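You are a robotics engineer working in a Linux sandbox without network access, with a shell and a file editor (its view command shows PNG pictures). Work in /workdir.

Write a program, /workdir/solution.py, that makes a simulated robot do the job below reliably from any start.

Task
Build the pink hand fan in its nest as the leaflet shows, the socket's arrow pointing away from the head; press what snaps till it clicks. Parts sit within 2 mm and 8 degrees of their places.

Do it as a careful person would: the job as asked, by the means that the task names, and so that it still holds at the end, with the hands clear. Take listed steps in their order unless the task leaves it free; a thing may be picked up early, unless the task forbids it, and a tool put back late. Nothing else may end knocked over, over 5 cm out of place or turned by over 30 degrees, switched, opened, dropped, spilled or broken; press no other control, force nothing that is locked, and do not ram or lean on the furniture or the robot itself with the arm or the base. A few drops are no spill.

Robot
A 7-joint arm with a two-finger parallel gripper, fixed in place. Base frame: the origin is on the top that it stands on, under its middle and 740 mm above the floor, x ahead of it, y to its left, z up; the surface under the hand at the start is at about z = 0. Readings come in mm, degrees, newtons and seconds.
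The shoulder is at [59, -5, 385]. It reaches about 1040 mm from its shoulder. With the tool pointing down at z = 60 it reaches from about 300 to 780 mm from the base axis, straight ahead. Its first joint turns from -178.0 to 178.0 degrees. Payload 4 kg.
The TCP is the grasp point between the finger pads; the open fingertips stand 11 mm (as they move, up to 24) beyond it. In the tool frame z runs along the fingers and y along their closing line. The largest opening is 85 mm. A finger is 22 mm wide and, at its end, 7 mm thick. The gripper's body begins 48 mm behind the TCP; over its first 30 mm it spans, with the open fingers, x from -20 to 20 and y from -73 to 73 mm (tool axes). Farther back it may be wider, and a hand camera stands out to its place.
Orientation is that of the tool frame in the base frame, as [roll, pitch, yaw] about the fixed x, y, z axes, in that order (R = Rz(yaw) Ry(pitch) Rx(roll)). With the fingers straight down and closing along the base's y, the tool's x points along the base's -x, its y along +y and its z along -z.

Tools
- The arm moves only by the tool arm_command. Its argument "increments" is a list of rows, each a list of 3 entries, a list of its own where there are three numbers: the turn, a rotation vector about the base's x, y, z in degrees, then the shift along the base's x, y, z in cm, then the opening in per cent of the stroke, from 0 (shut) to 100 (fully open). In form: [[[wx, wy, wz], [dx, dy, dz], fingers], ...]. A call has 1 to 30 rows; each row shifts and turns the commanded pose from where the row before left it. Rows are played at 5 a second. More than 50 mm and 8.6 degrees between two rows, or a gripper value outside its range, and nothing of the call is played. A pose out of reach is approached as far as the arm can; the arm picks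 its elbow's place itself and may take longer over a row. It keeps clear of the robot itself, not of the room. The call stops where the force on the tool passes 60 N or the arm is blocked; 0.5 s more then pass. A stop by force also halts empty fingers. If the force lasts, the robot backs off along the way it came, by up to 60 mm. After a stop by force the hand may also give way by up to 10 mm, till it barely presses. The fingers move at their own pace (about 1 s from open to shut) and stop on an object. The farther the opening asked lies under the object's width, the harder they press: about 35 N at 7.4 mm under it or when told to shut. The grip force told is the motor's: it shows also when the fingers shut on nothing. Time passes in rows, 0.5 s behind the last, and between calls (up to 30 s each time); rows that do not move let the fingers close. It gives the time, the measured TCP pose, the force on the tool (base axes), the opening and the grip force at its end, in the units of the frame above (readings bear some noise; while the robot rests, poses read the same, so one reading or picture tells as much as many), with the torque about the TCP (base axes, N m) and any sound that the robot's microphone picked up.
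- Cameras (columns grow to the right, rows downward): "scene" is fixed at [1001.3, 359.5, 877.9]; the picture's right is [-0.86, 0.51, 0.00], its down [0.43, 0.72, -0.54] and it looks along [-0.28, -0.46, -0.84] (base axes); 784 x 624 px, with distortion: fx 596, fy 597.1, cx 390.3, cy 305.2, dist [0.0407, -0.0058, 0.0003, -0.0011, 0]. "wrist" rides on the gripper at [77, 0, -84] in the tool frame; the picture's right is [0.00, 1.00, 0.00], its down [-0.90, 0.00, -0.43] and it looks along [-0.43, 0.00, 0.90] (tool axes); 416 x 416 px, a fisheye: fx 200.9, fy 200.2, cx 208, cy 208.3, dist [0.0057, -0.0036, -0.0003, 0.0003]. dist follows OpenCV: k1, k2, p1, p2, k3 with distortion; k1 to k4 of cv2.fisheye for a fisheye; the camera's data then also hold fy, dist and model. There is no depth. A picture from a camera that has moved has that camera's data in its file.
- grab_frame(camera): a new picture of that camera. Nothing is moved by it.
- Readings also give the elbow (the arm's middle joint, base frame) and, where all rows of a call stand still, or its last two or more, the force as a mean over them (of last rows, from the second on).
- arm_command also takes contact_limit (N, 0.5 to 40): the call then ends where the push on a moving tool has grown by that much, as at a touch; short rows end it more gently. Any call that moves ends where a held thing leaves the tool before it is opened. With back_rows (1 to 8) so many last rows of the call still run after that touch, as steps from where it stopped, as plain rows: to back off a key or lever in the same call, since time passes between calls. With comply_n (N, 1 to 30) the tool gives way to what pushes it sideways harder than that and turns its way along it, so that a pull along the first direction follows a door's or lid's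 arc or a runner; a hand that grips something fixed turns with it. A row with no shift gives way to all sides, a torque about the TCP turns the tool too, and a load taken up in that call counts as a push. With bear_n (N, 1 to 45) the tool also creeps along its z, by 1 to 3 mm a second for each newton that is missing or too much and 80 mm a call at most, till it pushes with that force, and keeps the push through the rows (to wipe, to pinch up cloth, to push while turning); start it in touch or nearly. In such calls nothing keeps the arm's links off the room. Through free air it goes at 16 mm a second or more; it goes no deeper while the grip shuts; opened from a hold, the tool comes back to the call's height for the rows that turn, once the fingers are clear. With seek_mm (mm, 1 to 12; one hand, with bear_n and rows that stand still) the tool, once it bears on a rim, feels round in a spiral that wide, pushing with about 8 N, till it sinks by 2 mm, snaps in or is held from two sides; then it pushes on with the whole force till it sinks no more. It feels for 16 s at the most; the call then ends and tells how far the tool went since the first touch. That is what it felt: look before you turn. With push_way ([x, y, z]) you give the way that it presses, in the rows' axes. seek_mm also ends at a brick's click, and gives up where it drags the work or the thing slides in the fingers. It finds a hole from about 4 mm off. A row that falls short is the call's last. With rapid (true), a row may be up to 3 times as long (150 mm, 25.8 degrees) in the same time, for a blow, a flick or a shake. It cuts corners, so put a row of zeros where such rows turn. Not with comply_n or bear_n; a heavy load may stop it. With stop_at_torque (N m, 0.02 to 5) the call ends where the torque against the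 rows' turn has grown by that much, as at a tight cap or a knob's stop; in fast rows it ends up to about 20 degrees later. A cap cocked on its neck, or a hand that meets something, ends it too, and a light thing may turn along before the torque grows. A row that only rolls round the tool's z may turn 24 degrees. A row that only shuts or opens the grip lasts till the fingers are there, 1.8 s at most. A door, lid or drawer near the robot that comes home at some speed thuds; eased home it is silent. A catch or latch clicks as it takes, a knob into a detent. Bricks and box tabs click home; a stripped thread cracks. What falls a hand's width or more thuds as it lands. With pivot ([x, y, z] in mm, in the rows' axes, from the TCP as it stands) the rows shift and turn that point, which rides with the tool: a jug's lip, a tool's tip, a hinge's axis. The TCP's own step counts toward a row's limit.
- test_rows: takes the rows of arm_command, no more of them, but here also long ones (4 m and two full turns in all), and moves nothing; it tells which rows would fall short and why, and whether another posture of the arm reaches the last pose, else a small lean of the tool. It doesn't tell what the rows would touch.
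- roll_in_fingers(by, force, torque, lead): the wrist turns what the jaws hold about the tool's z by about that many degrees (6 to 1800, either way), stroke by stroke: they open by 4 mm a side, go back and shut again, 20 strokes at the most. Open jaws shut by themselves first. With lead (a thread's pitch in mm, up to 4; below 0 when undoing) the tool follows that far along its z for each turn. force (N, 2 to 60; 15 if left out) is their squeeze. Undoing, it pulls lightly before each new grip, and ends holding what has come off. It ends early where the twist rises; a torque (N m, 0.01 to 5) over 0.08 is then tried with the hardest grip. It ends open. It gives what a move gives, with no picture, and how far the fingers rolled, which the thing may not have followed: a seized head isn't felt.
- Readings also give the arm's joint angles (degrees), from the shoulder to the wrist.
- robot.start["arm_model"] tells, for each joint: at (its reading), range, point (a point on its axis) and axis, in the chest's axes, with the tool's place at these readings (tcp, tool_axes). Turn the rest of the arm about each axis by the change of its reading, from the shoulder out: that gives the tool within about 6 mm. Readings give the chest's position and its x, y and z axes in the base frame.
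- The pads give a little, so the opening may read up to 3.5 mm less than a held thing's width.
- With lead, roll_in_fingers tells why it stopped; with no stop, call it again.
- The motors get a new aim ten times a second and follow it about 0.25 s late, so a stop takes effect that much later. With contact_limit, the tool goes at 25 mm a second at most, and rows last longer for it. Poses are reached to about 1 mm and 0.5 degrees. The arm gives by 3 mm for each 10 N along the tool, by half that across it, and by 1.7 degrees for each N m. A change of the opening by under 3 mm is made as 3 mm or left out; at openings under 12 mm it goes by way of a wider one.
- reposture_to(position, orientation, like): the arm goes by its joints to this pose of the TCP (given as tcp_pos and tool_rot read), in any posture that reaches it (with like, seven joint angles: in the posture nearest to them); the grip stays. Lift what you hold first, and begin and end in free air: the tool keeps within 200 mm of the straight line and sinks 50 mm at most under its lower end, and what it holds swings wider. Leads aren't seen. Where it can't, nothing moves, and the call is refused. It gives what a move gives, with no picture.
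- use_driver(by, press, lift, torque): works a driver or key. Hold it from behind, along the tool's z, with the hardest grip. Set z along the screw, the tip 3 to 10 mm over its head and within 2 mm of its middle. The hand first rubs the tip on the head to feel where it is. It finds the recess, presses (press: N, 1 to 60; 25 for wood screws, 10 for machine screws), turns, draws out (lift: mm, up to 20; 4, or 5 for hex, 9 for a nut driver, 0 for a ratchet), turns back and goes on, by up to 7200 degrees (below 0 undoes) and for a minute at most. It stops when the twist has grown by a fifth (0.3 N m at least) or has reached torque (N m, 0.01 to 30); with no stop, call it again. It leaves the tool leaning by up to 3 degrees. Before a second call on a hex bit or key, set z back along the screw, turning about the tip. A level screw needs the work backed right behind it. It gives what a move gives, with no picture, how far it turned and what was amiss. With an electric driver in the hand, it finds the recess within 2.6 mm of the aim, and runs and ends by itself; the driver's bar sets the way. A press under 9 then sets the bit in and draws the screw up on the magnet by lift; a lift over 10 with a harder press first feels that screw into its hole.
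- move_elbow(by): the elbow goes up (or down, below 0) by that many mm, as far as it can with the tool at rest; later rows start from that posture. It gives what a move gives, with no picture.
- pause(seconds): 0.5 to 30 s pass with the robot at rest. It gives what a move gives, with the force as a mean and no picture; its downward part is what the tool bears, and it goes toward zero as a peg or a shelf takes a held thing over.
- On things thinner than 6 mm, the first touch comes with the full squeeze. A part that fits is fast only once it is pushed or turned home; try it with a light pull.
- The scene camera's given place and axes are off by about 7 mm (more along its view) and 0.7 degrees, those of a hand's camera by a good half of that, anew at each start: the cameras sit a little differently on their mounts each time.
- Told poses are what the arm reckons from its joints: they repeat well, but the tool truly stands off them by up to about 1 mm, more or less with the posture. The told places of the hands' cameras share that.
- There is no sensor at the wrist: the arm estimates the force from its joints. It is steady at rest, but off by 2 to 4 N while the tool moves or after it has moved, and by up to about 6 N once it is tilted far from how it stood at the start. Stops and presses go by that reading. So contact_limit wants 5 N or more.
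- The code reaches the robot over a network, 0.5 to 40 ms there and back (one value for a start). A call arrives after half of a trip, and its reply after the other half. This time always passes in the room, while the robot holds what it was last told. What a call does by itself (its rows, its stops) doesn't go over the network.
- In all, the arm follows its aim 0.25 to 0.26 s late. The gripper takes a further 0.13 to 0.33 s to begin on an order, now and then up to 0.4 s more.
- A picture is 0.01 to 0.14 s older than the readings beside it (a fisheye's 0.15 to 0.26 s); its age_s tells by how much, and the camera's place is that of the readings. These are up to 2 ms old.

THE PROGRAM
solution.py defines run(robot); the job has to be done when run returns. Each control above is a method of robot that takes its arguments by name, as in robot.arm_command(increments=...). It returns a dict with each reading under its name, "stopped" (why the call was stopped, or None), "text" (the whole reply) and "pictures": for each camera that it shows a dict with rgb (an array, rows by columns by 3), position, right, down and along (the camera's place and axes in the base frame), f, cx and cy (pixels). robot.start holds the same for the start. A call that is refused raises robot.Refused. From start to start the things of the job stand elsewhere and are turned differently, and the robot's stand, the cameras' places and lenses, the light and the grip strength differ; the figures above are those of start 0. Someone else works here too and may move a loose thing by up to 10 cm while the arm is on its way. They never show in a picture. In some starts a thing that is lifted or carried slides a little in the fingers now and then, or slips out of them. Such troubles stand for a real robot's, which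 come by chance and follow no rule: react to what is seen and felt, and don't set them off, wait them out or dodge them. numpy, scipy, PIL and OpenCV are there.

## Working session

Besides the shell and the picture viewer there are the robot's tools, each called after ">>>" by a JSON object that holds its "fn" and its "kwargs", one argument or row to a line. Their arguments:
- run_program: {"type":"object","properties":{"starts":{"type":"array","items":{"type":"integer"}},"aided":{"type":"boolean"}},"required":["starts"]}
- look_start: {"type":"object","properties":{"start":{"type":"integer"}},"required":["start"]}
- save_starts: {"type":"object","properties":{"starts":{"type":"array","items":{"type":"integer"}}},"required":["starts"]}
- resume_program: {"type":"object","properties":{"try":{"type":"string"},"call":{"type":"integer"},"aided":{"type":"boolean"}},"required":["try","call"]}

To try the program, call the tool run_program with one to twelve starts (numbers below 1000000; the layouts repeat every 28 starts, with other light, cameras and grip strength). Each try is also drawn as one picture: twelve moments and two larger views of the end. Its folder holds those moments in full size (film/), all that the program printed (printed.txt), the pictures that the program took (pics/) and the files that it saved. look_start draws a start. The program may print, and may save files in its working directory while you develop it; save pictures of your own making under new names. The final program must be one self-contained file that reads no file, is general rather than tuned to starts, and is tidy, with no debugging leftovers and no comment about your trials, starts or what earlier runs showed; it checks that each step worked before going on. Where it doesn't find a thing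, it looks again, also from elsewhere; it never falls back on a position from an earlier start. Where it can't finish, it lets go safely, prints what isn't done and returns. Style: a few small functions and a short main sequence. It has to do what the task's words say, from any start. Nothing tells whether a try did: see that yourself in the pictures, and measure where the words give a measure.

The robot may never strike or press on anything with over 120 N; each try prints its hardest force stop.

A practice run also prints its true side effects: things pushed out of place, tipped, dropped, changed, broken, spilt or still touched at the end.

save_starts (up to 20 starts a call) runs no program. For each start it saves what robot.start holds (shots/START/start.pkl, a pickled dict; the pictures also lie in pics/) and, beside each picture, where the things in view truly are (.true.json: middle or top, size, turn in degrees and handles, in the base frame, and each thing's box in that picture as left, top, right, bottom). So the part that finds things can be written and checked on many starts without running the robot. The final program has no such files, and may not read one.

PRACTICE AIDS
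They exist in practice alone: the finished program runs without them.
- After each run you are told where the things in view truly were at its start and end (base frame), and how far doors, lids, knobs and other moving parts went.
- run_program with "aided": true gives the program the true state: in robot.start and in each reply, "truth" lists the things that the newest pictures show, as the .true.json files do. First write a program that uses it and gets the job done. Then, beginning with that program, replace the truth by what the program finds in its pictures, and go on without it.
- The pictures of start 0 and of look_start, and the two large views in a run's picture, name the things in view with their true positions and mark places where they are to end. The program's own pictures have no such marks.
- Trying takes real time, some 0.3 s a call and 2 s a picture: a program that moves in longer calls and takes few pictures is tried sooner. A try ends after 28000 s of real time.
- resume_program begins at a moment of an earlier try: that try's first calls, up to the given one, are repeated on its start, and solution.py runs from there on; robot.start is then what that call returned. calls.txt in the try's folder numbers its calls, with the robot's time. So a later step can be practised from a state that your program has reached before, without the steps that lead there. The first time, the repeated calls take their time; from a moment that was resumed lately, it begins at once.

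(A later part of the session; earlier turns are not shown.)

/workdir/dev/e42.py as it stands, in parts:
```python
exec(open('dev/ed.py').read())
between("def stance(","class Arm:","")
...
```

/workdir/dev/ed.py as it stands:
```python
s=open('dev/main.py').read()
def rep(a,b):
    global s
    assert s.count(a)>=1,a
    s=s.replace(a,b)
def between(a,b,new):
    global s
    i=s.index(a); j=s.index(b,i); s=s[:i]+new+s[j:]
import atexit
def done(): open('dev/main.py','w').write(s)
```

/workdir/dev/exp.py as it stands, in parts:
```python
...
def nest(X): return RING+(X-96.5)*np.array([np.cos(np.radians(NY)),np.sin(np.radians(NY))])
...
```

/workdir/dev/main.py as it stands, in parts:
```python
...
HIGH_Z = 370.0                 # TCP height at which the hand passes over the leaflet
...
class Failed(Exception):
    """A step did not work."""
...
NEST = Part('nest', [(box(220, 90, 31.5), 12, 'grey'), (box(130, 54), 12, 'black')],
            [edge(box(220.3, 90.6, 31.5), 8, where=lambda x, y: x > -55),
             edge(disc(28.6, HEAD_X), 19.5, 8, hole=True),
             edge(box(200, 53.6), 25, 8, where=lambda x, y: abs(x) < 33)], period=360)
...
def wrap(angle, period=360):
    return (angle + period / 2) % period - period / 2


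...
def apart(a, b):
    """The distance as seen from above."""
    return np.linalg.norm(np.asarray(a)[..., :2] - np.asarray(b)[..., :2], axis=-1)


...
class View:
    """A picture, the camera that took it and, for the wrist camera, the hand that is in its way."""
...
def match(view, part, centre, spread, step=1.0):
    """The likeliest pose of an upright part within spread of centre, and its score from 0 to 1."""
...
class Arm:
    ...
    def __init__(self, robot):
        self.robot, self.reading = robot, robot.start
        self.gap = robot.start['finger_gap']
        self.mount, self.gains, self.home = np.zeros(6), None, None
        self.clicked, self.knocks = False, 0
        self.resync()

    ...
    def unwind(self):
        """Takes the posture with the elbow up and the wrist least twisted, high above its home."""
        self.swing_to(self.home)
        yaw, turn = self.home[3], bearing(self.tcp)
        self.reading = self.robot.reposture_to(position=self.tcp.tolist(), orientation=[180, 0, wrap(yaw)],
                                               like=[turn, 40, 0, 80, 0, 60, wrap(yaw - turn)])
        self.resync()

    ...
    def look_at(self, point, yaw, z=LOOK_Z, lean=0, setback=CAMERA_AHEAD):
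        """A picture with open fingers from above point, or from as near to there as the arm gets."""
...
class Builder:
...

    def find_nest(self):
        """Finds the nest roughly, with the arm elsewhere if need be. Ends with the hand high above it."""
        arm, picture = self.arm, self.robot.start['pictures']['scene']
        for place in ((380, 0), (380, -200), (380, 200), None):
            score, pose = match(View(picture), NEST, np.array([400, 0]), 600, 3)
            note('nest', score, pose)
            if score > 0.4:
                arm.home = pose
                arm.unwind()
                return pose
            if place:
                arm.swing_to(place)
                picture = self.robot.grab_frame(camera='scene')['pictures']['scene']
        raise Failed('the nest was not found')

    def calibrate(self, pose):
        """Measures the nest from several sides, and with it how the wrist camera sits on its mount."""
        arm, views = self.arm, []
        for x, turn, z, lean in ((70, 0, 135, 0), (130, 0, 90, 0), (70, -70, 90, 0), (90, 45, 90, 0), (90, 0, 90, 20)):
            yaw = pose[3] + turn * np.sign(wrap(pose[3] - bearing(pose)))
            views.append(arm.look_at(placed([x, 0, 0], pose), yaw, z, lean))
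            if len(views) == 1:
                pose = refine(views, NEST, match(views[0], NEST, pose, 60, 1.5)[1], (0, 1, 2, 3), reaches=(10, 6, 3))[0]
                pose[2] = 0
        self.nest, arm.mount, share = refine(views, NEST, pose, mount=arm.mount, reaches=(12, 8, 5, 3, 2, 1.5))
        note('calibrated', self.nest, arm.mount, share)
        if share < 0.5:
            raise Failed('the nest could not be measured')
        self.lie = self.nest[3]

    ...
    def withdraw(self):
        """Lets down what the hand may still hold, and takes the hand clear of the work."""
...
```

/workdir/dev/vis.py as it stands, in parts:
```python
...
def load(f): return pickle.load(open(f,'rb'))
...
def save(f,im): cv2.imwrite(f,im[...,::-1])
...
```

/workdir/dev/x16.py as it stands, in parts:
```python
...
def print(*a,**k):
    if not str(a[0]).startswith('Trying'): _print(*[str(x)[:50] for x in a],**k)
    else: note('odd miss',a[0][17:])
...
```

>>> {"fn": "run_program", "kwargs": {
  "starts": [224,225,226,227,228,229,230,231,232,233,234,240]
}}

```text
start 224: the program ran to its end; ended at 503 s after 286 calls; force stops 0; side effects: none; picture: runs/084_start224/film.png
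truly, at the start (base frame, mm): ribbed handle shell middle [688.0, -318.0, 11.0], turned 93.0 degrees; charging socket block middle [693.0, -428.0, 14.0], turned 93.0 degrees; fan battery cell middle [514.0, -111.0, 9.0], turned 78.0 degrees; switch board middle [618.0, -276.0, 10.0], turned 93.0 degrees; head housing middle [778.0, 171.0, 31.0], turned 94.0 degrees; small motor middle [787.0, 266.0, 19.0], turned 94.0 degrees; front grille middle [649.0, 149.0, 8.0], turned 94.0 degrees; cell clip middle [621.0, -346.0, 11.0], turned 93.0 degrees; button cap middle [624.0, -416.0, 10.0], turned 93.0 degrees; loose impeller middle [723.0, 249.0, 12.0], turned 94.0 degrees; display cap middle [714.0, 156.0, 8.0], turned 94.0 degrees; front ring middle [640.0, 239.0, 9.0], turned 94.0 degrees; handle cover middle [556.0, -349.0, 13.0], turned 93.0 degrees; hand fan leaflet middle [341.0, -136.0, 133.0], turned 90.0 degrees; handle parts tray middle [624.0, -346.0, 7.0], turned 93.0 degrees; head parts tray middle [711.0, 199.0, 7.0], turned 94.0 degrees
truly, at the end (base frame, mm): ribbed handle shell middle [665.0, -113.0, 32.0], turned 90.0 degrees; head housing middle [665.0, -26.0, 35.0], turned 89.0 degrees; front grille middle [666.0, -17.0, 62.0], turned 89.0 degrees; button cap middle [665.0, -79.0, 47.0], turned 90.0 degrees; loose impeller middle [665.0, -16.0, 49.0], turned 89.0 degrees; display cap middle [666.0, -17.0, 65.0], turned 89.0 degrees; front ring middle [665.0, -17.0, 63.0], turned 89.0 degrees; handle cover middle [665.0, -113.0, 42.0], turned 90.0 degrees; handle parts tray middle [624.0, -346.0, 7.0], turned 93.0 degrees; hand fan leaflet middle [341.0, -136.0, 133.0], turned 90.0 degrees; head parts tray middle [711.0, 199.0, 7.0],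 turned 94.0 degrees
The fan is built.

start 225: the program ran to its end; ended at 454 s after 266 calls; force stops 0; side effects: none; picture: runs/084_start225/film.png
truly, at the start (base frame, mm): ribbed handle shell middle [638.0, -277.0, 11.0], turned 88.0 degrees; charging socket block middle [635.0, -387.0, 14.0], turned 88.0 degrees; fan battery cell middle [457.0, -39.0, 9.0], turned 95.0 degrees; switch board middle [572.0, -230.0, 10.0], turned 88.0 degrees; head housing middle [665.0, 207.0, 31.0], turned 66.0 degrees; small motor middle [717.0, 287.0, 19.0], turned 66.0 degrees; front grille middle [541.0, 248.0, 8.0], turned 66.0 degrees; cell clip middle [570.0, -300.0, 11.0], turned 88.0 degrees; button cap middle [568.0, -370.0, 10.0], turned 88.0 degrees; loose impeller middle [652.0, 302.0, 12.0], turned 66.0 degrees; display cap middle [602.0, 223.0, 8.0], turned 66.0 degrees; front ring middle [575.0, 331.0, 9.0], turned 66.0 degrees; handle cover middle [505.0, -298.0, 13.0], turned 88.0 degrees; hand fan leaflet middle [302.0, -122.0, 133.0], turned 84.0 degrees; handle parts tray middle [573.0, -300.0, 7.0], turned 88.0 degrees; head parts tray middle [619.0, 263.0, 7.0], turned 66.0 degrees
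truly, at the end (base frame, mm): ribbed handle shell middle [615.0, -63.0, 32.0], turned 90.0 degrees; head housing middle [615.0, 24.0, 35.0], turned 90.0 degrees; front grille middle [615.0, 33.0, 62.0], turned 90.0 degrees; button cap middle [615.0, -29.0, 47.0], turned 90.0 degrees; loose impeller middle [614.0, 33.0, 49.0], turned 92.0 degrees; display cap middle [616.0, 33.0, 66.0], turned 90.0 degrees; front ring middle [615.0, 33.0, 63.0], turned 90.0 degrees; handle cover middle [615.0, -63.0, 42.0], turned 90.0 degrees; handle parts tray middle [573.0, -300.0, 7.0], turned 88.0 degrees; hand fan leaflet middle [302.0, -122.0, 133.0], turned 84.0 degrees; head parts tray middle [619.0, 263.0, 7.0], turned 66.0 degrees
The fan is built.

start 226: the program ran to its end; ended at 465 s after 269 calls; force stops 0; side effects: none; picture: runs/084_start226/film.png
truly, at the start (base frame, mm): ribbed handle shell middle [700.0, -272.0, 11.0], turned 89.0 degrees; charging socket block middle [697.0, -382.0, 14.0], turned 89.0 degrees; fan battery cell middle [459.0, -76.0, 9.0], turned 76.0 degrees; switch board middle [633.0, -226.0, 10.0], turned 89.0 degrees; head housing middle [695.0, 241.0, 31.0], turned 102.0 degrees; small motor middle [691.0, 337.0, 19.0], turned 102.0 degrees; front grille middle [570.0, 203.0, 8.0], turned 102.0 degrees; cell clip middle [631.0, -296.0, 11.0], turned 89.0 degrees; button cap middle [630.0, -366.0, 10.0], turned 89.0 degrees; loose impeller middle [629.0, 311.0, 12.0], turned 102.0 degrees; display cap middle [633.0, 218.0, 8.0], turned 102.0 degrees; front ring middle [549.0, 290.0, 9.0], turned 102.0 degrees; handle cover middle [566.0, -294.0, 13.0], turned 89.0 degrees; hand fan leaflet middle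 [304.0, -78.0, 133.0], turned 85.0 degrees; handle parts tray middle [634.0, -296.0, 7.0], turned 89.0 degrees
truly, at the end (base frame, mm): ribbed handle shell middle [616.0, -63.0, 32.0], turned 90.0 degrees; head housing middle [615.0, 24.0, 35.0], turned 90.0 degrees; front grille middle [616.0, 34.0, 62.0], turned 90.0 degrees; button cap middle [616.0, -29.0, 47.0], turned 90.0 degrees; loose impeller middle [615.0, 34.0, 49.0], turned 90.0 degrees; display cap middle [616.0, 34.0, 66.0], turned 90.0 degrees; front ring middle [615.0, 34.0, 63.0], turned 90.0 degrees; handle cover middle [616.0, -63.0, 42.0], turned 90.0 degrees; handle parts tray middle [634.0, -296.0, 7.0], turned 89.0 degrees; hand fan leaflet middle [304.0, -78.0, 133.0], turned 85.0 degrees; head parts tray middle [625.0, 260.0, 7.0], turned 102.0 degrees
The fan is built.

start 227: the program ran to its end; ended at 652 s after 375 calls; force stops 0; side effects: none; picture: runs/084_start227/film.png
truly, at the start (base frame, mm): ribbed handle shell middle [733.0, -323.0, 11.0], turned 86.0 degrees; charging socket block middle [725.0, -433.0, 14.0], turned 86.0 degrees; fan battery cell middle [569.0, -42.0, 9.0], turned 110.0 degrees; switch board middle [669.0, -274.0, 10.0], turned 86.0 degrees; head housing middle [713.0, 171.0, 31.0], turned 116.0 degrees; small motor middle [685.0, 263.0, 19.0], turned 116.0 degrees; front grille middle [602.0, 103.0, 8.0], turned 116.0 degrees; cell clip middle [664.0, -343.0, 11.0], turned 86.0 degrees; button cap middle [659.0, -413.0, 10.0], turned 86.0 degrees; loose impeller middle [632.0, 223.0, 12.0], turned 116.0 degrees; display cap middle [659.0, 133.0, 8.0], turned 116.0 degrees; front ring middle [560.0, 183.0, 9.0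], turned 116.0 degrees; handle cover middle [599.0, -339.0, 13.0], turned 86.0 degrees; hand fan leaflet middle [421.0, -213.0, 133.0], turned 89.0 degrees; handle parts tray middle [667.0, -344.0, 7.0], turned 86.0 degrees
truly, at the end (base frame, mm): ribbed handle shell middle [715.0, -113.0, 32.0], turned 90.0 degrees; head housing middle [715.0, -27.0, 35.0], turned 90.0 degrees; front grille middle [715.0, -18.0, 62.0], turned 91.0 degrees; button cap middle [714.0, -79.0, 47.0], turned 91.0 degrees; loose impeller middle [715.0, -18.0, 49.0], turned 90.0 degrees; display cap middle [715.0, -18.0, 65.0], turned 91.0 degrees; front ring middle [715.0, -17.0, 63.0], turned -150.0 degrees; handle cover middle [715.0, -113.0, 42.0], turned 90.0 degrees; handle parts tray middle [667.0, -344.0, 7.0], turned 86.0 degrees; hand fan leaflet middle [421.0, -213.0, 133.0], turned 89.0 degrees; head parts tray middle [640.0, 172.0, 7.0], turned 116.0 degrees
Trying again, as the battery cell was lost on its way.
Trying again, as the display cap was lost on its way.
Trying again, as the front ring was lost on its way.
The fan is built.

start 228: the program ran to its end; ended at 16 s after 10 calls; force stops 0; side effects: none; picture: runs/084_start228/film.png
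truly, at the start (base frame, mm): ribbed handle shell middle [703.0, -137.0, 11.0], turned -173.0 degrees; charging socket block middle [812.0, -123.0, 14.0], turned -173.0 degrees; fan battery cell middle [463.0, -392.0, 9.0], turned 160.0 degrees; switch board middle [667.0, -210.0, 10.0], turned -173.0 degrees; head housing middle [228.0, -192.0, 31.0], turned -156.0 degrees; small motor middle [135.0, -216.0, 19.0], turned -156.0 degrees; front grille middle [291.0, -306.0, 8.0], turned -156.0 degrees; cell clip middle [736.0, -201.0, 11.0], turned -173.0 degrees; button cap middle [806.0, -193.0, 10.0], turned -173.0 degrees; loose impeller middle [173.0, -271.0, 12.0], turned -156.0 degrees; display cap middle [263.0, -247.0, 8.0], turned -156.0 degrees; front ring middle [210.0, -345.0, 9.0], turned -156.0 degrees; handle cover middle [744.0, -266.0, 13.0], turned -173.0 degrees; hand fan leaflet middle [451.0, -531.0, 133.0], turned 179.0 degrees; head parts tray middle [224.0, -265.0, 7.0], turned -156.0 degrees; boxed wrist strap middle [154.0, -566.0, 14.0], turned -180.0 degrees
truly, at the end (base frame, mm): ribbed handle shell middle [703.0, -137.0, 11.0], turned -173.0 degrees; charging socket block middle [812.0, -123.0, 14.0], turned -173.0 degrees; fan battery cell middle [463.0, -392.0, 9.0], turned 160.0 degrees; switch board middle [667.0, -210.0, 10.0], turned -173.0 degrees; head housing middle [228.0, -192.0, 31.0], turned -156.0 degrees; small motor middle [135.0, -216.0, 19.0], turned -156.0 degrees; front grille middle [291.0, -306.0, 8.0], turned -156.0 degrees; cell clip middle [736.0, -201.0, 11.0], turned -173.0 degrees; button cap middle [806.0, -193.0, 10.0], turned -173.0 degrees; loose impeller middle [173.0, -271.0, 12.0], turned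 -156.0 degrees; display cap middle [263.0, -247.0, 8.0], turned -156.0 degrees; front ring middle [210.0, -345.0, 9.0], turned -156.0 degrees; handle cover middle [744.0, -266.0, 13.0], turned -173.0 degrees
Not done, as the nest was not found. Still to fit: handle shell, socket block, battery cell, cell clip, switch board, button cap, head housing, motor, impeller, front grille, display cap, front ring, handle cover

start 229: the program ran to its end; ended at 565 s after 292 calls; force stops 0; side effects: none; picture: runs/084_start229/film.png
truly, at the start (base frame, mm): ribbed handle shell middle [683.0, -316.0, 11.0], turned 89.0 degrees; charging socket block middle [682.0, -426.0, 14.0], turned 89.0 degrees; fan battery cell middle [505.0, -94.0, 9.0], turned 87.0 degrees; switch board middle [615.0, -271.0, 10.0], turned 89.0 degrees; head housing middle [672.0, 157.0, 31.0], turned 89.0 degrees; small motor middle [688.0, 252.0, 19.0], turned 89.0 degrees; front grille middle [541.0, 147.0, 8.0], turned 89.0 degrees; cell clip middle [614.0, -341.0, 11.0], turned 89.0 degrees; button cap middle [614.0, -411.0, 10.0], turned 89.0 degrees; loose impeller middle [623.0, 240.0, 12.0], turned 89.0 degrees; display cap middle [606.0, 148.0, 8.0], turned 89.0 degrees; front ring middle [540.0, 237.0, 9.0], turned 89.0 degrees; handle cover middle [549.0, -340.0, 13.0], turned 89.0 degrees; hand fan leaflet middle [366.0, -81.0, 133.0], turned 91.0 degrees; handle parts tray middle [617.0, -341.0, 7.0], turned 89.0 degrees
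truly, at the end (base frame, mm): ribbed handle shell middle [666.0, -112.0, 32.0], turned 90.0 degrees; head housing middle [665.0, -26.0, 35.0], turned 90.0 degrees; front grille middle [666.0, -18.0, 62.0], turned 90.0 degrees; button cap middle [666.0, -78.0, 47.0], turned 90.0 degrees; loose impeller middle [665.0, -16.0, 49.0], turned 90.0 degrees; display cap middle [666.0, -18.0, 65.0], turned 90.0 degrees; front ring middle [665.0, -17.0, 63.0], turned 90.0 degrees; handle cover middle [666.0, -112.0, 42.0], turned 90.0 degrees; handle parts tray middle [617.0, -341.0, 7.0], turned 89.0 degrees; hand fan leaflet middle [366.0, -81.0, 133.0], turned 91.0 degrees; head parts tray middle [607.0, 191.0, 7.0], turned 89.0 degrees
Trying again, as the handle shell stuck above its seat.
The fan is built.

start 230: the program ran to its end; ended at 451 s after 269 calls; force stops 0; side effects: none; picture: runs/084_start230/film.png
truly, at the start (base frame, mm): ribbed handle shell middle [680.0, -223.0, 11.0], turned 90.0 degrees; charging socket block middle [680.0, -333.0, 14.0], turned 90.0 degrees; fan battery cell middle [562.0, -43.0, 12.0], turned 90.0 degrees; switch board middle [612.0, -178.0, 10.0], turned 90.0 degrees; head housing middle [724.0, 276.0, 31.0], turned 112.0 degrees; small motor middle [703.0, 370.0, 19.0], turned 112.0 degrees; front grille middle [608.0, 217.0, 8.0], turned 112.0 degrees; cell clip middle [612.0, -248.0, 11.0], turned 90.0 degrees; button cap middle [612.0, -318.0, 10.0], turned 90.0 degrees; loose impeller middle [647.0, 334.0, 12.0], turned 112.0 degrees; display cap middle [667.0, 243.0, 8.0], turned 112.0 degrees; front ring middle [572.0, 299.0, 9.0], turned 112.0 degrees; handle cover middle [547.0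, -248.0, 13.0], turned 90.0 degrees; head parts tray middle [651.0, 283.0, 7.0], turned 112.0 degrees; boxed wrist strap middle [334.0, 346.0, 14.0], turned 90.0 degrees; hand fan leaflet middle [344.0, -73.0, 133.0], turned 87.0 degrees
truly, at the end (base frame, mm): ribbed handle shell middle [665.0, -13.0, 32.0], turned 90.0 degrees; head housing middle [665.0, 74.0, 35.0], turned 90.0 degrees; front grille middle [666.0, 82.0, 62.0], turned 90.0 degrees; button cap middle [665.0, 22.0, 47.0], turned 90.0 degrees; loose impeller middle [665.0, 83.0, 49.0], turned 89.0 degrees; display cap middle [666.0, 82.0, 65.0], turned 90.0 degrees; front ring middle [665.0, 83.0, 63.0], turned 90.0 degrees; handle cover middle [665.0, -13.0, 42.0], turned 90.0 degrees; handle parts tray middle [615.0, -248.0, 7.0], turned 90.0 degrees; hand fan leaflet middle [344.0, -73.0, 133.0], turned 87.0 degrees; head parts tray middle [651.0, 283.0, 7.0], turned 112.0 degrees
The fan is built.

start 231: the program ran to its end; ended at 444 s after 257 calls; force stops 0; side effects: none; picture: runs/084_start231/film.png
truly, at the start (base frame, mm): ribbed handle shell middle [684.0, -225.0, 11.0], turned 87.0 degrees; charging socket block middle [678.0, -335.0, 14.0], turned 87.0 degrees; fan battery cell middle [530.0, 88.0, 9.0], turned 58.0 degrees; switch board middle [618.0, -177.0, 10.0], turned 87.0 degrees; head housing middle [651.0, 249.0, 31.0], turned 85.0 degrees; small motor middle [675.0, 342.0, 19.0], turned 85.0 degrees; front grille middle [520.0, 249.0, 8.0], turned 85.0 degrees; cell clip middle [615.0, -247.0, 11.0], turned 87.0 degrees; button cap middle [611.0, -316.0, 10.0], turned 87.0 degrees; loose impeller middle [609.0, 335.0, 12.0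], turned 85.0 degrees; display cap middle [585.0, 244.0, 8.0], turned 85.0 degrees; front ring middle [526.0, 338.0, 9.0], turned 85.0 degrees; handle cover middle [550.0, -243.0, 13.0], turned 87.0 degrees; hand fan leaflet middle [355.0, -91.0, 133.0], turned 96.0 degrees; handle parts tray middle [618.0, -247.0, 7.0], turned 87.0 degrees
truly, at the end (base frame, mm): ribbed handle shell middle [665.0, -13.0, 32.0], turned 90.0 degrees; head housing middle [665.0, 74.0, 35.0], turned 90.0 degrees; front grille middle [666.0, 84.0, 62.0], turned 90.0 degrees; button cap middle [666.0, 22.0, 47.0], turned 90.0 degrees; loose impeller middle [665.0, 84.0, 49.0], turned 89.0 degrees; display cap middle [666.0, 84.0, 65.0], turned 90.0 degrees; front ring middle [665.0, 84.0, 63.0], turned 90.0 degrees; handle cover middle [665.0, -13.0, 42.0], turned 90.0 degrees; handle parts tray middle [618.0, -247.0, 7.0], turned 87.0 degrees; hand fan leaflet middle [355.0, -91.0, 133.0], turned 96.0 degrees; head parts tray middle [589.0, 287.0, 7.0], turned 85.0 degrees
The fan is built.

start 232: the program ran to its end; ended at 539 s after 292 calls; force stops 0; side effects: none; picture: runs/084_start232/film.png
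truly, at the start (base frame, mm): ribbed handle shell middle [682.0, -317.0, 11.0], turned 89.0 degrees; charging socket block middle [680.0, -427.0, 14.0], turned 89.0 degrees; fan battery cell middle [533.0, -40.0, 9.0], turned 78.0 degrees; switch board middle [614.0, -271.0, 10.0], turned 89.0 degrees; head housing middle [747.0, 159.0, 31.0], turned 96.0 degrees; small motor middle [752.0, 255.0, 19.0], turned 96.0 degrees; front grille middle [619.0, 133.0, 8.0], turned 96.0 degrees; cell clip middle [613.0, -341.0, 11.0], turned 89.0 degrees; button cap middle [612.0, -411.0, 10.0], turned 89.0 degrees; loose impeller middle [689.0, 235.0, 12.0], turned 96.0 degrees; display cap middle [683.0, 142.0, 8.0], turned 96.0 degrees; front ring middle [607.0, 222.0, 9.0], turned 96.0 degrees; handle cover middle [548.0, -340.0, 13.0], turned 89.0 degrees; hand fan leaflet middle [375.0, -55.0, 133.0], turned 88.0 degrees; handle parts tray middle [616.0, -341.0, 7.0], turned 89.0 degrees
truly, at the end (base frame, mm): ribbed handle shell middle [665.0, -113.0, 32.0], turned 90.0 degrees; head housing middle [665.0, -27.0, 35.0], turned 90.0 degrees; front grille middle [665.0, -18.0, 62.0], turned 91.0 degrees; button cap middle [665.0, -78.0, 47.0], turned 90.0 degrees; loose impeller middle [665.0, -17.0, 49.0], turned 77.0 degrees; display cap middle [665.0, -18.0, 65.0], turned 77.0 degrees; front ring middle [665.0, -17.0, 63.0], turned 77.0 degrees; handle cover middle [665.0, -113.0, 42.0], turned 90.0 degrees; handle parts tray middle [616.0, -341.0, 7.0], turned 89.0 degrees; hand fan leaflet middle [375.0, -55.0, 133.0], turned 88.0 degrees; head parts tray middle [679.0, 185.0, 7.0], turned 96.0 degrees
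Trying again, as the head housing could not be gripped.
The fan is built.

start 233: the program ran to its end; ended at 575 s after 311 calls; force stops 0; side effects: none; picture: runs/084_start233/film.png
truly, at the start (base frame, mm): ribbed handle shell middle [653.0, 274.0, 11.0], turned 136.0 degrees; charging socket block middle [732.0, 198.0, 14.0], turned 136.0 degrees; fan battery cell middle [334.0, 320.0, 9.0], turned 122.0 degrees; switch board middle [573.0, 256.0, 10.0], turned 136.0 degrees; head housing middle [405.0, 642.0, 31.0], turned 122.0 degrees; small motor middle [368.0, 730.0, 19.0], turned 122.0 degrees; front grille middle [302.0, 562.0, 8.0], turned 122.0 degrees; cell clip middle [624.0, 208.0, 11.0], turned 136.0 degrees; button cap middle [674.0, 160.0, 10.0], turned 136.0 degrees; loose impeller middle [319.0, 684.0, 12.0], turned 122.0 degrees; display cap middle [356.0, 598.0, 8.0], turned 122.0 degrees; front ring middle [251.0, 636.0, 9.0], turned 122.0 degrees; handle cover middle [579.0, 161.0, 13.0], turned 136.0 degrees; handle parts tray middle [626.0, 210.0, 7.0], turned 136.0 degrees; hand fan leaflet middle [213.0, 193.0, 133.0], turned 132.0 degrees
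truly, at the end (base frame, mm): ribbed handle shell middle [479.0, 390.0, 32.0], turned 135.0 degrees; head housing middle [419.0, 452.0, 35.0], turned 136.0 degrees; front grille middle [411.0, 459.0, 62.0], turned 136.0 degrees; button cap middle [456.0, 415.0, 47.0], turned 135.0 degrees; loose impeller middle [411.0, 458.0, 49.0], turned 136.0 degrees; display cap middle [411.0, 459.0, 65.0], turned 136.0 degrees; front ring middle [412.0, 458.0, 63.0], turned 135.0 degrees; handle cover middle [479.0, 390.0, 42.0], turned 134.0 degrees; handle parts tray middle [626.0, 210.0, 7.0], turned 136.0 degrees; hand fan leaflet middle [213.0, 193.0, 133.0], turned 132.0 degrees; head parts tray middle [333.0, 635.0, 7.0], turned 122.0 degrees
Trying again, as the handle shell stuck above its seat.
The fan is built.

start 234: the program ran to its end; ended at 480 s after 276 calls; force stops 0; side effects: none; picture: runs/084_start234/film.png
truly, at the start (base frame, mm): ribbed handle shell middle [633.0, -228.0, 11.0], turned 89.0 degrees; charging socket block middle [631.0, -338.0, 14.0], turned 89.0 degrees; fan battery cell middle [465.0, -28.0, 9.0], turned 83.0 degrees; switch board middle [566.0, -182.0, 10.0], turned 89.0 degrees; head housing middle [684.0, 220.0, 31.0], turned 76.0 degrees; small motor middle [721.0, 308.0, 19.0], turned 76.0 degrees; front grille middle [555.0, 239.0, 8.0], turned 76.0 degrees; cell clip middle [564.0, -252.0, 11.0], turned 89.0 degrees; button cap middle [563.0, -322.0, 10.0], turned 89.0 degrees; loose impeller middle [655.0, 311.0, 12.0], turned 76.0 degrees; display cap middle [618.0, 226.0, 8.0], turned 76.0 degrees; front ring middle [573.0, 327.0, 9.0], turned 76.0 degrees; handle cover middle [499.0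, -250.0, 13.0], turned 89.0 degrees; hand fan leaflet middle [304.0, 24.0, 133.0], turned 84.0 degrees; handle parts tray middle [567.0, -252.0, 7.0], turned 89.0 degrees; head parts tray middle [629.0, 267.0, 7.0], turned 76.0 degrees
truly, at the end (base frame, mm): ribbed handle shell middle [615.0, -13.0, 32.0], turned 90.0 degrees; head housing middle [615.0, 74.0, 35.0], turned 90.0 degrees; front grille middle [616.0, 83.0, 62.0], turned 90.0 degrees; button cap middle [616.0, 21.0, 47.0], turned 89.0 degrees; loose impeller middle [615.0, 83.0, 49.0], turned 89.0 degrees; display cap middle [616.0, 83.0, 65.0], turned 90.0 degrees; front ring middle [615.0, 83.0, 63.0], turned 90.0 degrees; handle cover middle [615.0, -13.0, 42.0], turned 89.0 degrees; handle parts tray middle [567.0, -252.0, 7.0], turned 89.0 degrees; hand fan leaflet middle [304.0, 24.0, 133.0], turned 84.0 degrees; head parts tray middle [629.0, 267.0, 7.0], turned 76.0 degrees
Trying again, as the motor could not be gripped.
The fan is built.

start 240: the program ran to its end; ended at 496 s after 280 calls; force stops 0; side effects: none; picture: runs/084_start240/film.png
truly, at the start (base frame, mm): ribbed handle shell middle [680.0, -223.0, 11.0], turned 90.0 degrees; charging socket block middle [680.0, -333.0, 14.0], turned 90.0 degrees; fan battery cell middle [585.0, 76.0, 9.0], turned 94.0 degrees; switch board middle [612.0, -178.0, 10.0], turned 90.0 degrees; head housing middle [775.0, 234.0, 31.0], turned 94.0 degrees; small motor middle [784.0, 329.0, 19.0], turned 94.0 degrees; front grille middle [646.0, 213.0, 8.0], turned 94.0 degrees; cell clip middle [612.0, -248.0, 11.0], turned 90.0 degrees; button cap middle [612.0, -318.0, 10.0], turned 90.0 degrees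; loose impeller middle [720.0, 312.0, 12.0], turned 94.0 degrees; display cap middle [711.0, 219.0, 8.0], turned 94.0 degrees; front ring middle [637.0, 303.0, 9.0], turned 94.0 degrees; handle cover middle [547.0, -248.0, 13.0], turned 90.0 degrees; hand fan leaflet middle [371.0, 60.0, 133.0], turned 93.0 degrees; handle parts tray middle [615.0, -248.0, 7.0], turned 90.0 degrees
truly, at the end (base frame, mm): ribbed handle shell middle [665.0, -13.0, 32.0], turned 90.0 degrees; head housing middle [665.0, 73.0, 35.0], turned 89.0 degrees; front grille middle [665.0, 84.0, 62.0], turned 89.0 degrees; button cap middle [665.0, 21.0, 47.0], turned 89.0 degrees; loose impeller middle [665.0, 83.0, 49.0], turned 88.0 degrees; display cap middle [665.0, 84.0, 65.0], turned 89.0 degrees; front ring middle [665.0, 83.0, 63.0], turned 89.0 degrees; handle cover middle [665.0, -13.0, 42.0], turned 90.0 degrees; handle parts tray middle [615.0, -248.0, 7.0], turned 90.0 degrees; hand fan leaflet middle [371.0, 60.0, 133.0], turned 93.0 degrees; head parts tray middle [708.0, 262.0, 7.0], turned 94.0 degrees
The fan is built.
```

```bash
cd /workdir && cat runs/084_start228/log.txt; ls runs/084_start228/pics; python3 - <<'E'
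import glob
from PIL import Image
fs=sorted(glob.glob('runs/084_start228/pics/*scene.png'))
ims=[Image.open(f) for f in (fs[0],fs[-1])]
w,h=ims[0].size
im=Image.new('RGB',(2*w,h))
for i,x in enumerate(ims): im.paste(x,(w*i,0))
im.save('dev/tmp.png')
E
grep -h " nest " runs/07[0-9]*/log.txt runs/084*/log.txt runs/06*/log.txt | grep -v odd | awk '{print $3}' | sort -n | tr '\n' ' ' | head -c 900
```

```text
   0 nest 0.18 [934.0 -90.00 0.00 60.00]
   3 nest 0.18 [934.0 -90.00 0.00 60.00]
   6 nest 0.18 [934.0 -90.00 0.00 60.00]
   9 nest 0.18 [934.0 -90.00 0.00 60.00]
cpu 4
000_scene.json
000_scene.png
000_wrist.json
000_wrist.png
004_scene.json
004_scene.png
007_scene.json
007_scene.png
011_scene.json
011_scene.png
[326.6 [547.2 [549.3 [558.8 [578.7 [592.6 [599.2 [600.0 [603.3 [605.4 [606.7 [610.0 [612.2 [616.3 [619.5 [620.0 [626.8 [631.6 [635.0 [636.0 [636.8 [637.4 [638.8 [641.0 [641.0 [641.6 [643.5 [647.6 [654.0 [658.0 [659.5 [661.2 [661.2 [670.7 [673.2 [675.7 [677.6 [677.7 [681.2 [693.3 [693.3 [700.0 [701.4 [701.6 [705.1 [705.1 [709.5 [712.0 [712.2 [719.6 [724.1 [736.8 [741.9 0.18 0.18 0.18 0.18 0.46 0.46 0.49 0.49 0.50 0.52 0.58 0.60 0.60 0.60 0.60 0.61 0.62 0.64 0.66 0.67 0.70 0.72 0.72 0.73 0.76 0.76 0.76 0.78 
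```

View /workdir/dev/tmp.png

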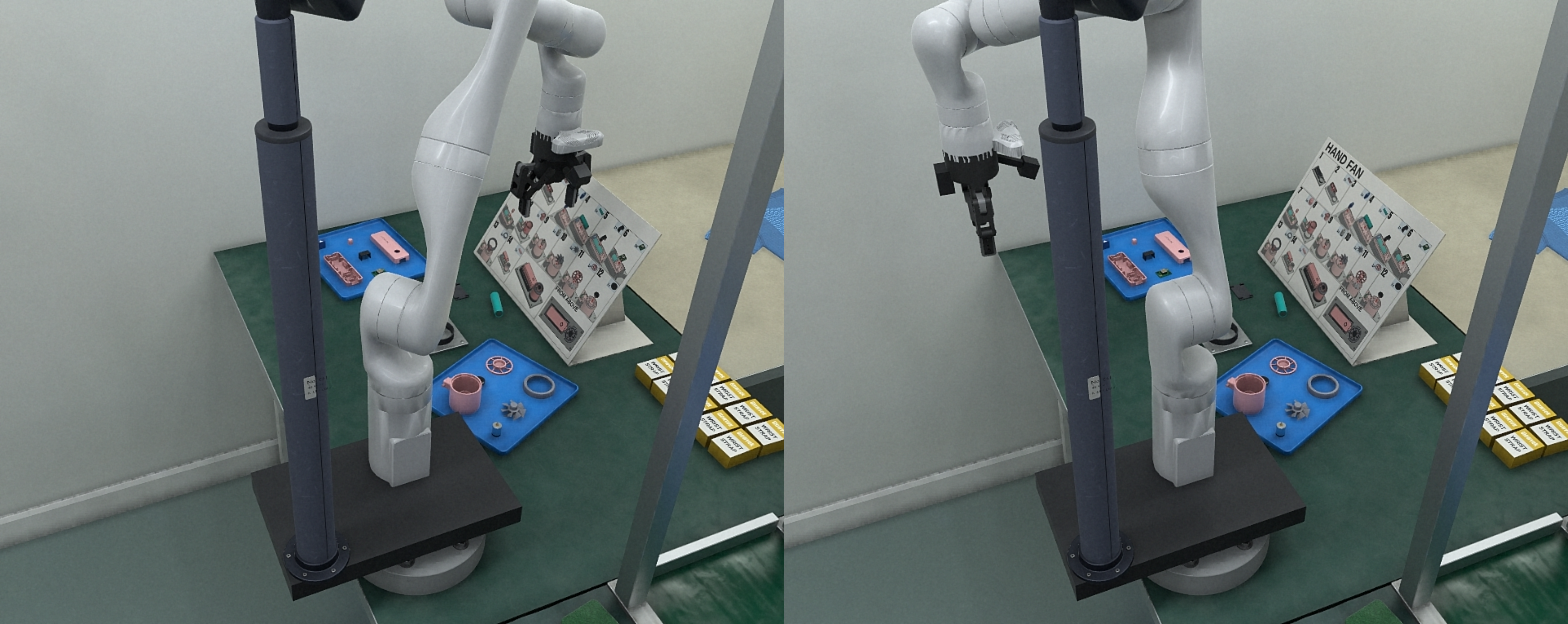

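```bash
cd /workdir && ls shots | sort -n | tr '\n' ' '; python3 - <<'E'
import glob,json,numpy as np,re
rows={}
for f in sorted(glob.glob('runs/*/pics/000_scene.json')):
    s=int(re.search(r'start(\d+)',f).group(1)); j=json.load(open(f))
    if j.get('position') and s not in rows: rows[s]=j['position']
print(len(rows))
for L in range(28):
    print(L,[ (s,[int(x) for x in rows[s]]) for s in sorted(rows) if s%28==L][:5])
E
```

```text
0 1 2 3 4 5 6 7 8 9 10 11 12 13 14 15 16 17 18 19 20 21 22 23 24 25 26 27 28 29 32 37 212
0 [(0, [1001, 359, 877]), (28, [983, 516, 808]), (56, [1136, 370, 795]), (84, [1133, 473, 707]), (112, [975, 413, 851])]
1 [(1, [1090, 578, 653]), (29, [943, 497, 832]), (57, [923, 559, 788]), (85, [998, 354, 897]), (113, [989, 663, 624])]
2 [(2, [1065, 404, 820]), (30, [1013, 528, 751]), (58, [1034, 518, 747]), (86, [1006, 446, 824]), (114, [1042, 638, 594])]
3 [(3, [973, 519, 755]), (31, [1277, 676, 954]), (59, [1057, 559, 621]), (87, [1164, 422, 671]), (115, [981, 393, 866])]
4 [(4, [580, 9, 1017]), (32, [447, 64, 1010]), (60, [-126, -17, 781]), (88, [-178, -10, 721]), (116, [498, -4, 1044])]
5 [(5, [978, 594, 664]), (33, [995, 446, 783]), (61, [930, 373, 894]), (117, [1185, 768, 898]), (145, [923, 409, 874])]
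6 [(6, [946, 519, 870]), (34, [1122, 670, 1079]), (62, [1063, 473, 781]), (118, [1038, 636, 632]), (146, [1032, 380, 859])]
7 [(7, [936, 679, 709]), (35, [1082, 601, 712]), (63, [815, 658, 776]), (119, [1039, 610, 733]), (147, [782, 773, 626])]
8 [(8, [1122, 398, 739]), (36, [1051, 498, 689]), (64, [1052, 813, 952]), (120, [994, 502, 720]), (148, [998, 320, 867])]
9 [(9, [274, 882, 885]), (37, [360, 1063, 759]), (65, [561, 1176, 624]), (121, [354, 934, 871]), (149, [309, 1045, 764])]
10 [(10, [1104, 486, 721]), (66, [980, 456, 828]), (122, [1050, 431, 805]), (150, [1025, 409, 834]), (178, [1027, 589, 678])]
11 [(11, [1086, 634, 607]), (39, [994, 367, 861]), (67, [993, 491, 762]), (123, [1079, 590, 604]), (151, [1007, 375, 851])]
12 [(12, [1101, 446, 817]), (40, [1351, 545, 1097]), (68, [1013, 590, 733]), (124, [1135, 306, 871]), (152, [1284, 818, 911])]
13 [(13, [1278, 641, 1106]), (41, [997, 525, 855]), (69, [988, 713, 635]), (125, [988, 667, 727]), (153, [1277, 791, 1509])]
14 [(14, [1181, 466, 657]), (42, [1003, 572, 725]), (70, [1150, 413, 791]), (126, [1040, 352, 879]), (154, [1093, 599, 608])]
15 [(15, [1172, 449, 716]), (43, [940, 369, 907]), (71, [997, 459, 773]), (127, [1141, 735, 951]), (155, [1007, 433, 842])]
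16 [(16, [1029, 520, 799]), (44, [949, 497, 852]), (72, [1090, 445, 825]), (128, [1031, 689, 598]), (156, [943, 488, 885])]
17 [(17, [1268, 415, 1090]), (45, [1033, 441, 712]), (73, [1094, 262, 827]), (129, [1413, 457, 954]), (157, [937, 389, 806])]
18 [(18, [1132, 473, 672]), (46, [961, 436, 815]), (74, [897, 620, 624]), (130, [1038, 538, 652]), (158, [953, 470, 788])]
19 [(19, [938, 509, 820]), (47, [914, 709, 606]), (75, [1457, 996, 1237]), (131, [1029, 621, 663]), (159, [870, 692, 759])]
20 [(20, [1197, 941, 856]), (48, [983, 702, 659]), (76, [1037, 655, 689]), (132, [1171, 693, 1095]), (160, [1041, 618, 730])]
21 [(21, [1050, 326, 875]), (49, [1088, 357, 836]), (77, [1027, 517, 704]), (133, [1034, 342, 875]), (161, [977, 583, 640])]
22 [(22, [1041, 520, 708]), (50, [987, 569, 689]), (78, [810, 499, 840]), (134, [903, 502, 802]), (162, [893, 553, 760])]
23 [(23, [1125, 436, 834]), (51, [1065, 627, 685]), (79, [1086, 467, 819]), (135, [1057, 607, 713]), (163, [1012, 475, 860])]
24 [(24, [745, 763, 605]), (52, [1080, 596, 685]), (80, [910, 608, 767]), (136, [1112, 551, 697]), (164, [919, 447, 900])]
25 [(25, [1032, 221, 903]), (53, [1020, 300, 866]), (81, [1117, 354, 750]), (137, [1011, 275, 885]), (165, [1146, 252, 813])]
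26 [(26, [1077, 427, 709]), (54, [1115, 503, 583]), (82, [1225, 341, 650]), (138, [1073, 402, 734]), (166, [979, 581, 580])]
27 [(27, [1091, 440, 707]), (55, [1107, 805, 875]), (83, [1049, 359, 824]), (139, [986, 544, 674]), (167, [1257, 565, 1008])]
```

View /workdir/runs/084_start228/pics/000_wrist.png

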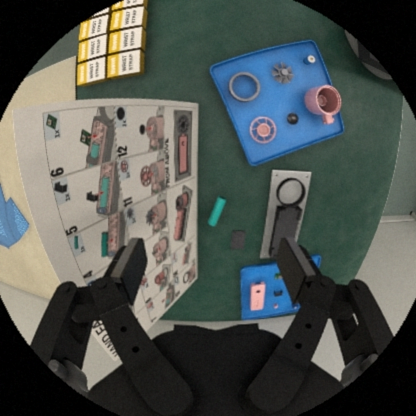

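```bash
cd /workdir && nproc && cat > dev/t_nest.py <<'E'
import sys,json,pickle,glob,re
exec(open('dev/main.py').read()); exec(open('dev/dbg.py').read())
def note(*a): pass
from PIL import Image
from multiprocessing import Pool
cv2.setNumThreads(1)
def pic(f):
    j=json.load(open(f[:-3]+'json')); j['rgb']=np.array(Image.open(f).convert('RGB')); j['position']=np.array(j['position']); return j
nests={}; dirs={}
for d in sorted(glob.glob('runs/*_start*')):
    s=int(d.split('start')[1])
    try: L=open(d+'/log.txt').read()
    except Exception: continue
    m=re.search(r'calibrated \[(\S+) (\S+) (\S+) (\S+)\]',L)
    if m: nests[s%28]=np.array([float(x) for x in m.groups()])
    if glob.glob(d+'/pics/000_wrist.png') and ' nest ' in L[:40]: dirs[s]=d
def one(s):
    d=dirs[s]; t=nests[s%28]; out=[s,s%28]
    w=pic(d+'/pics/000_wrist.png')
    ax=np.array([w[k] for k in('right','down','along')]).T
    T=ax@np.array([[0,1,0],[-.90,0,-.43],[-.43,0,.90]])
    R=Rot.from_matrix(T); rd=dict(tcp_pos=w['position']-R.apply([77,0,-84]),tool_rot=R.as_euler('xyz',degrees=True),finger_gap=85)
    for v in (View(pic(d+'/pics/000_scene.png')),View(w,rd)):
        sc,p=match(v,NEST,np.array([400,0]),600,3)
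        out+=[round(float(sc),2),int(apart(p,t)),int(wrap(p[3]-t[3]))]
    return out+[rd['tcp_pos'].round().astype(int).tolist()]
if __name__=='__main__':
    print({k:v.round().astype(int).tolist() for k,v in sorted(nests.items())})
    with Pool(4) as P: R=P.map(one,sorted(dirs))
    pickle.dump(R,open('dev/nest_eval.pkl','wb'))
    A=np.array([r[:8] for r in R]); print(len(A))
    for i,n in((2,'scene'),(5,'wrist')):
        ok=(A[:,i+1]<50)&(abs(A[:,i+2])<20)
        print(n,'ok',ok.sum(),'scores',np.percentile(A[ok,i],[0,2,5,25,50,100]),'err',A[ok,i+1].max(),'bad',[R[k] for k in np.where(~ok)[0]][:14])
E
time python3 dev/t_nest.py
```

```text
2
{0: [665, -112, 0, 90], 1: [615, -63, 0, 90], 2: [615, -63, 0, 90], 3: [716, -112, 0, 90], 4: [513, -235, 0, 180], 5: [665, -114, 0, 90], 6: [665, -13, 0, 90], 7: [665, -13, 0, 90], 8: [666, -114, 0, 90], 9: [479, 390, 0, 135], 10: [615, -14, 0, 90], 11: [714, -64, 0, 90], 12: [715, -64, 0, 90], 13: [665, -13, 0, 90], 14: [716, -113, 0, 90], 15: [665, -112, 0, 90], 16: [666, -13, 0, 90], 17: [715, -163, 0, 90], 18: [665, -164, 0, 90], 19: [664, -13, 0, 90], 20: [664, -13, 0, 90], 21: [666, -64, 0, 90], 22: [615, -113, 0, 90], 23: [664, -13, 0, 90], 24: [616, -63, 0, 90], 25: [615, -163, 0, 90], 26: [664, -113, 0, 90], 27: [616, -113, 0, 90]}
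191
scene ok 189 scores [0.39   0.4828 0.51   0.6    0.66   0.82  ] err 36.0 bad [[4, 4, 0.24, 431, -174, 0.79, 4, 0, [538, -78, 276]], [228, 4, 0.18, 445, -120, 0.47, 9, 0, [351, -409, 302]]]
wrist ok 123 scores [0.09   0.1244 0.182  0.42   0.64   0.89  ] err 19.0 bad [[3, 3, 0.72, 18, 0, 0.1, 740, -90, [477, 218, 339]], [6, 6, 0.75, 5, 0, 0.11, 358, 90, [330, -320, 255]], [11, 11, 0.56, 7, 0, 0.24, 272, 0, [368, -366, 254]], [13, 13, 0.67, 12, 0, 0.24, 277, 102, [347, -316, 297]], [14, 14, 0.57, 8, 0, 0.19, 718, 83, [425, 88, 289]], [15, 15, 0.56, 11, 0, 0.21, 716, 84, [489, 276, 311]], [19, 19, 0.74, 3, 0, 0.06, 160, 95, [467, 279, 285]], [20, 20, 0.56, 36, 0, 0.23, 293, 179, [338, 312, 271]], [23, 23, 0.69, 5, 0, 0.06, 691, -90, [418, 348, 292]], [28, 0, 0.68, 5, 0, 0.11, 395, -96, [345, -419, 308]], [29, 1, 0.7, 10, 0, 0.11, 513, 0, [387, 189, 322]], [31, 3, 0.55, 26, 0, 0.29, 11, 179, [496, -222, 311]], [33, 5, 0.71, 11, 0, 0.06, 416, 96, [402, -357, 248]], [36, 8, 0.6, 22, 0, 0.2, 744, 83, [412, 203, 295]]]
real	2m20.866s
user	4m31.366s
sys	0m6.213s
```

```bash
cd /workdir && python3 - <<'E'
exec(open('dev/ed.py').read())
between("    def find_nest(self):","    def calibrate(",'''    def first_views(self):
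        """Pictures in which to look for the nest. The robot itself may hide it from the scene camera."""
        yield View(self.robot.start['pictures']['scene'])
        self.arm.unwind()
        for yaw, lean in ((0, -30), (45, -35), (-45, -35)):
            yield self.arm.look_at(self.arm.home, yaw, HIGH_Z, lean, setback=0)
        yield View(self.robot.grab_frame(camera='scene')['pictures']['scene'])

    def find_nest(self):
        """Finds the nest roughly. Ends with the hand high above it."""
        for view in self.first_views():
            score, pose = match(view, NEST, np.array([400, 0]), 600, 3)
            note('nest', score, pose)
            if score > 0.4:
                self.arm.home = pose
                self.arm.unwind()
                return pose
        raise Failed('the nest was not found')

''')
rep("""        self.mount, self.gains, self.home = np.zeros(6), None, None
""","""        self.mount, self.gains = np.zeros(6), None
        self.home = np.array([380.0, 0, 0, 0])   # in front of the base, till the nest is found
""")
done()
E
cat > dev/x19.py <<'E'

def _run(robot):
    b=Builder(robot); fv=b.first_views
    def views():
        vs=[]
        for i,v in enumerate(fv()):
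            note('odd view',i,*match(v,NEST,np.array([400,0]),600,3),b.arm.reading['ft_force'],b.arm.reading['joint angles']); vs.append(v)
        yield from vs[1:]
    b.first_views=views
    b.calibrate(b.find_nest()); note('odd nest',b.nest); b.withdraw()
E
cat dev/main.py dev/dbg.py dev/x19.py > solution.py
```

```text
(no output)
```

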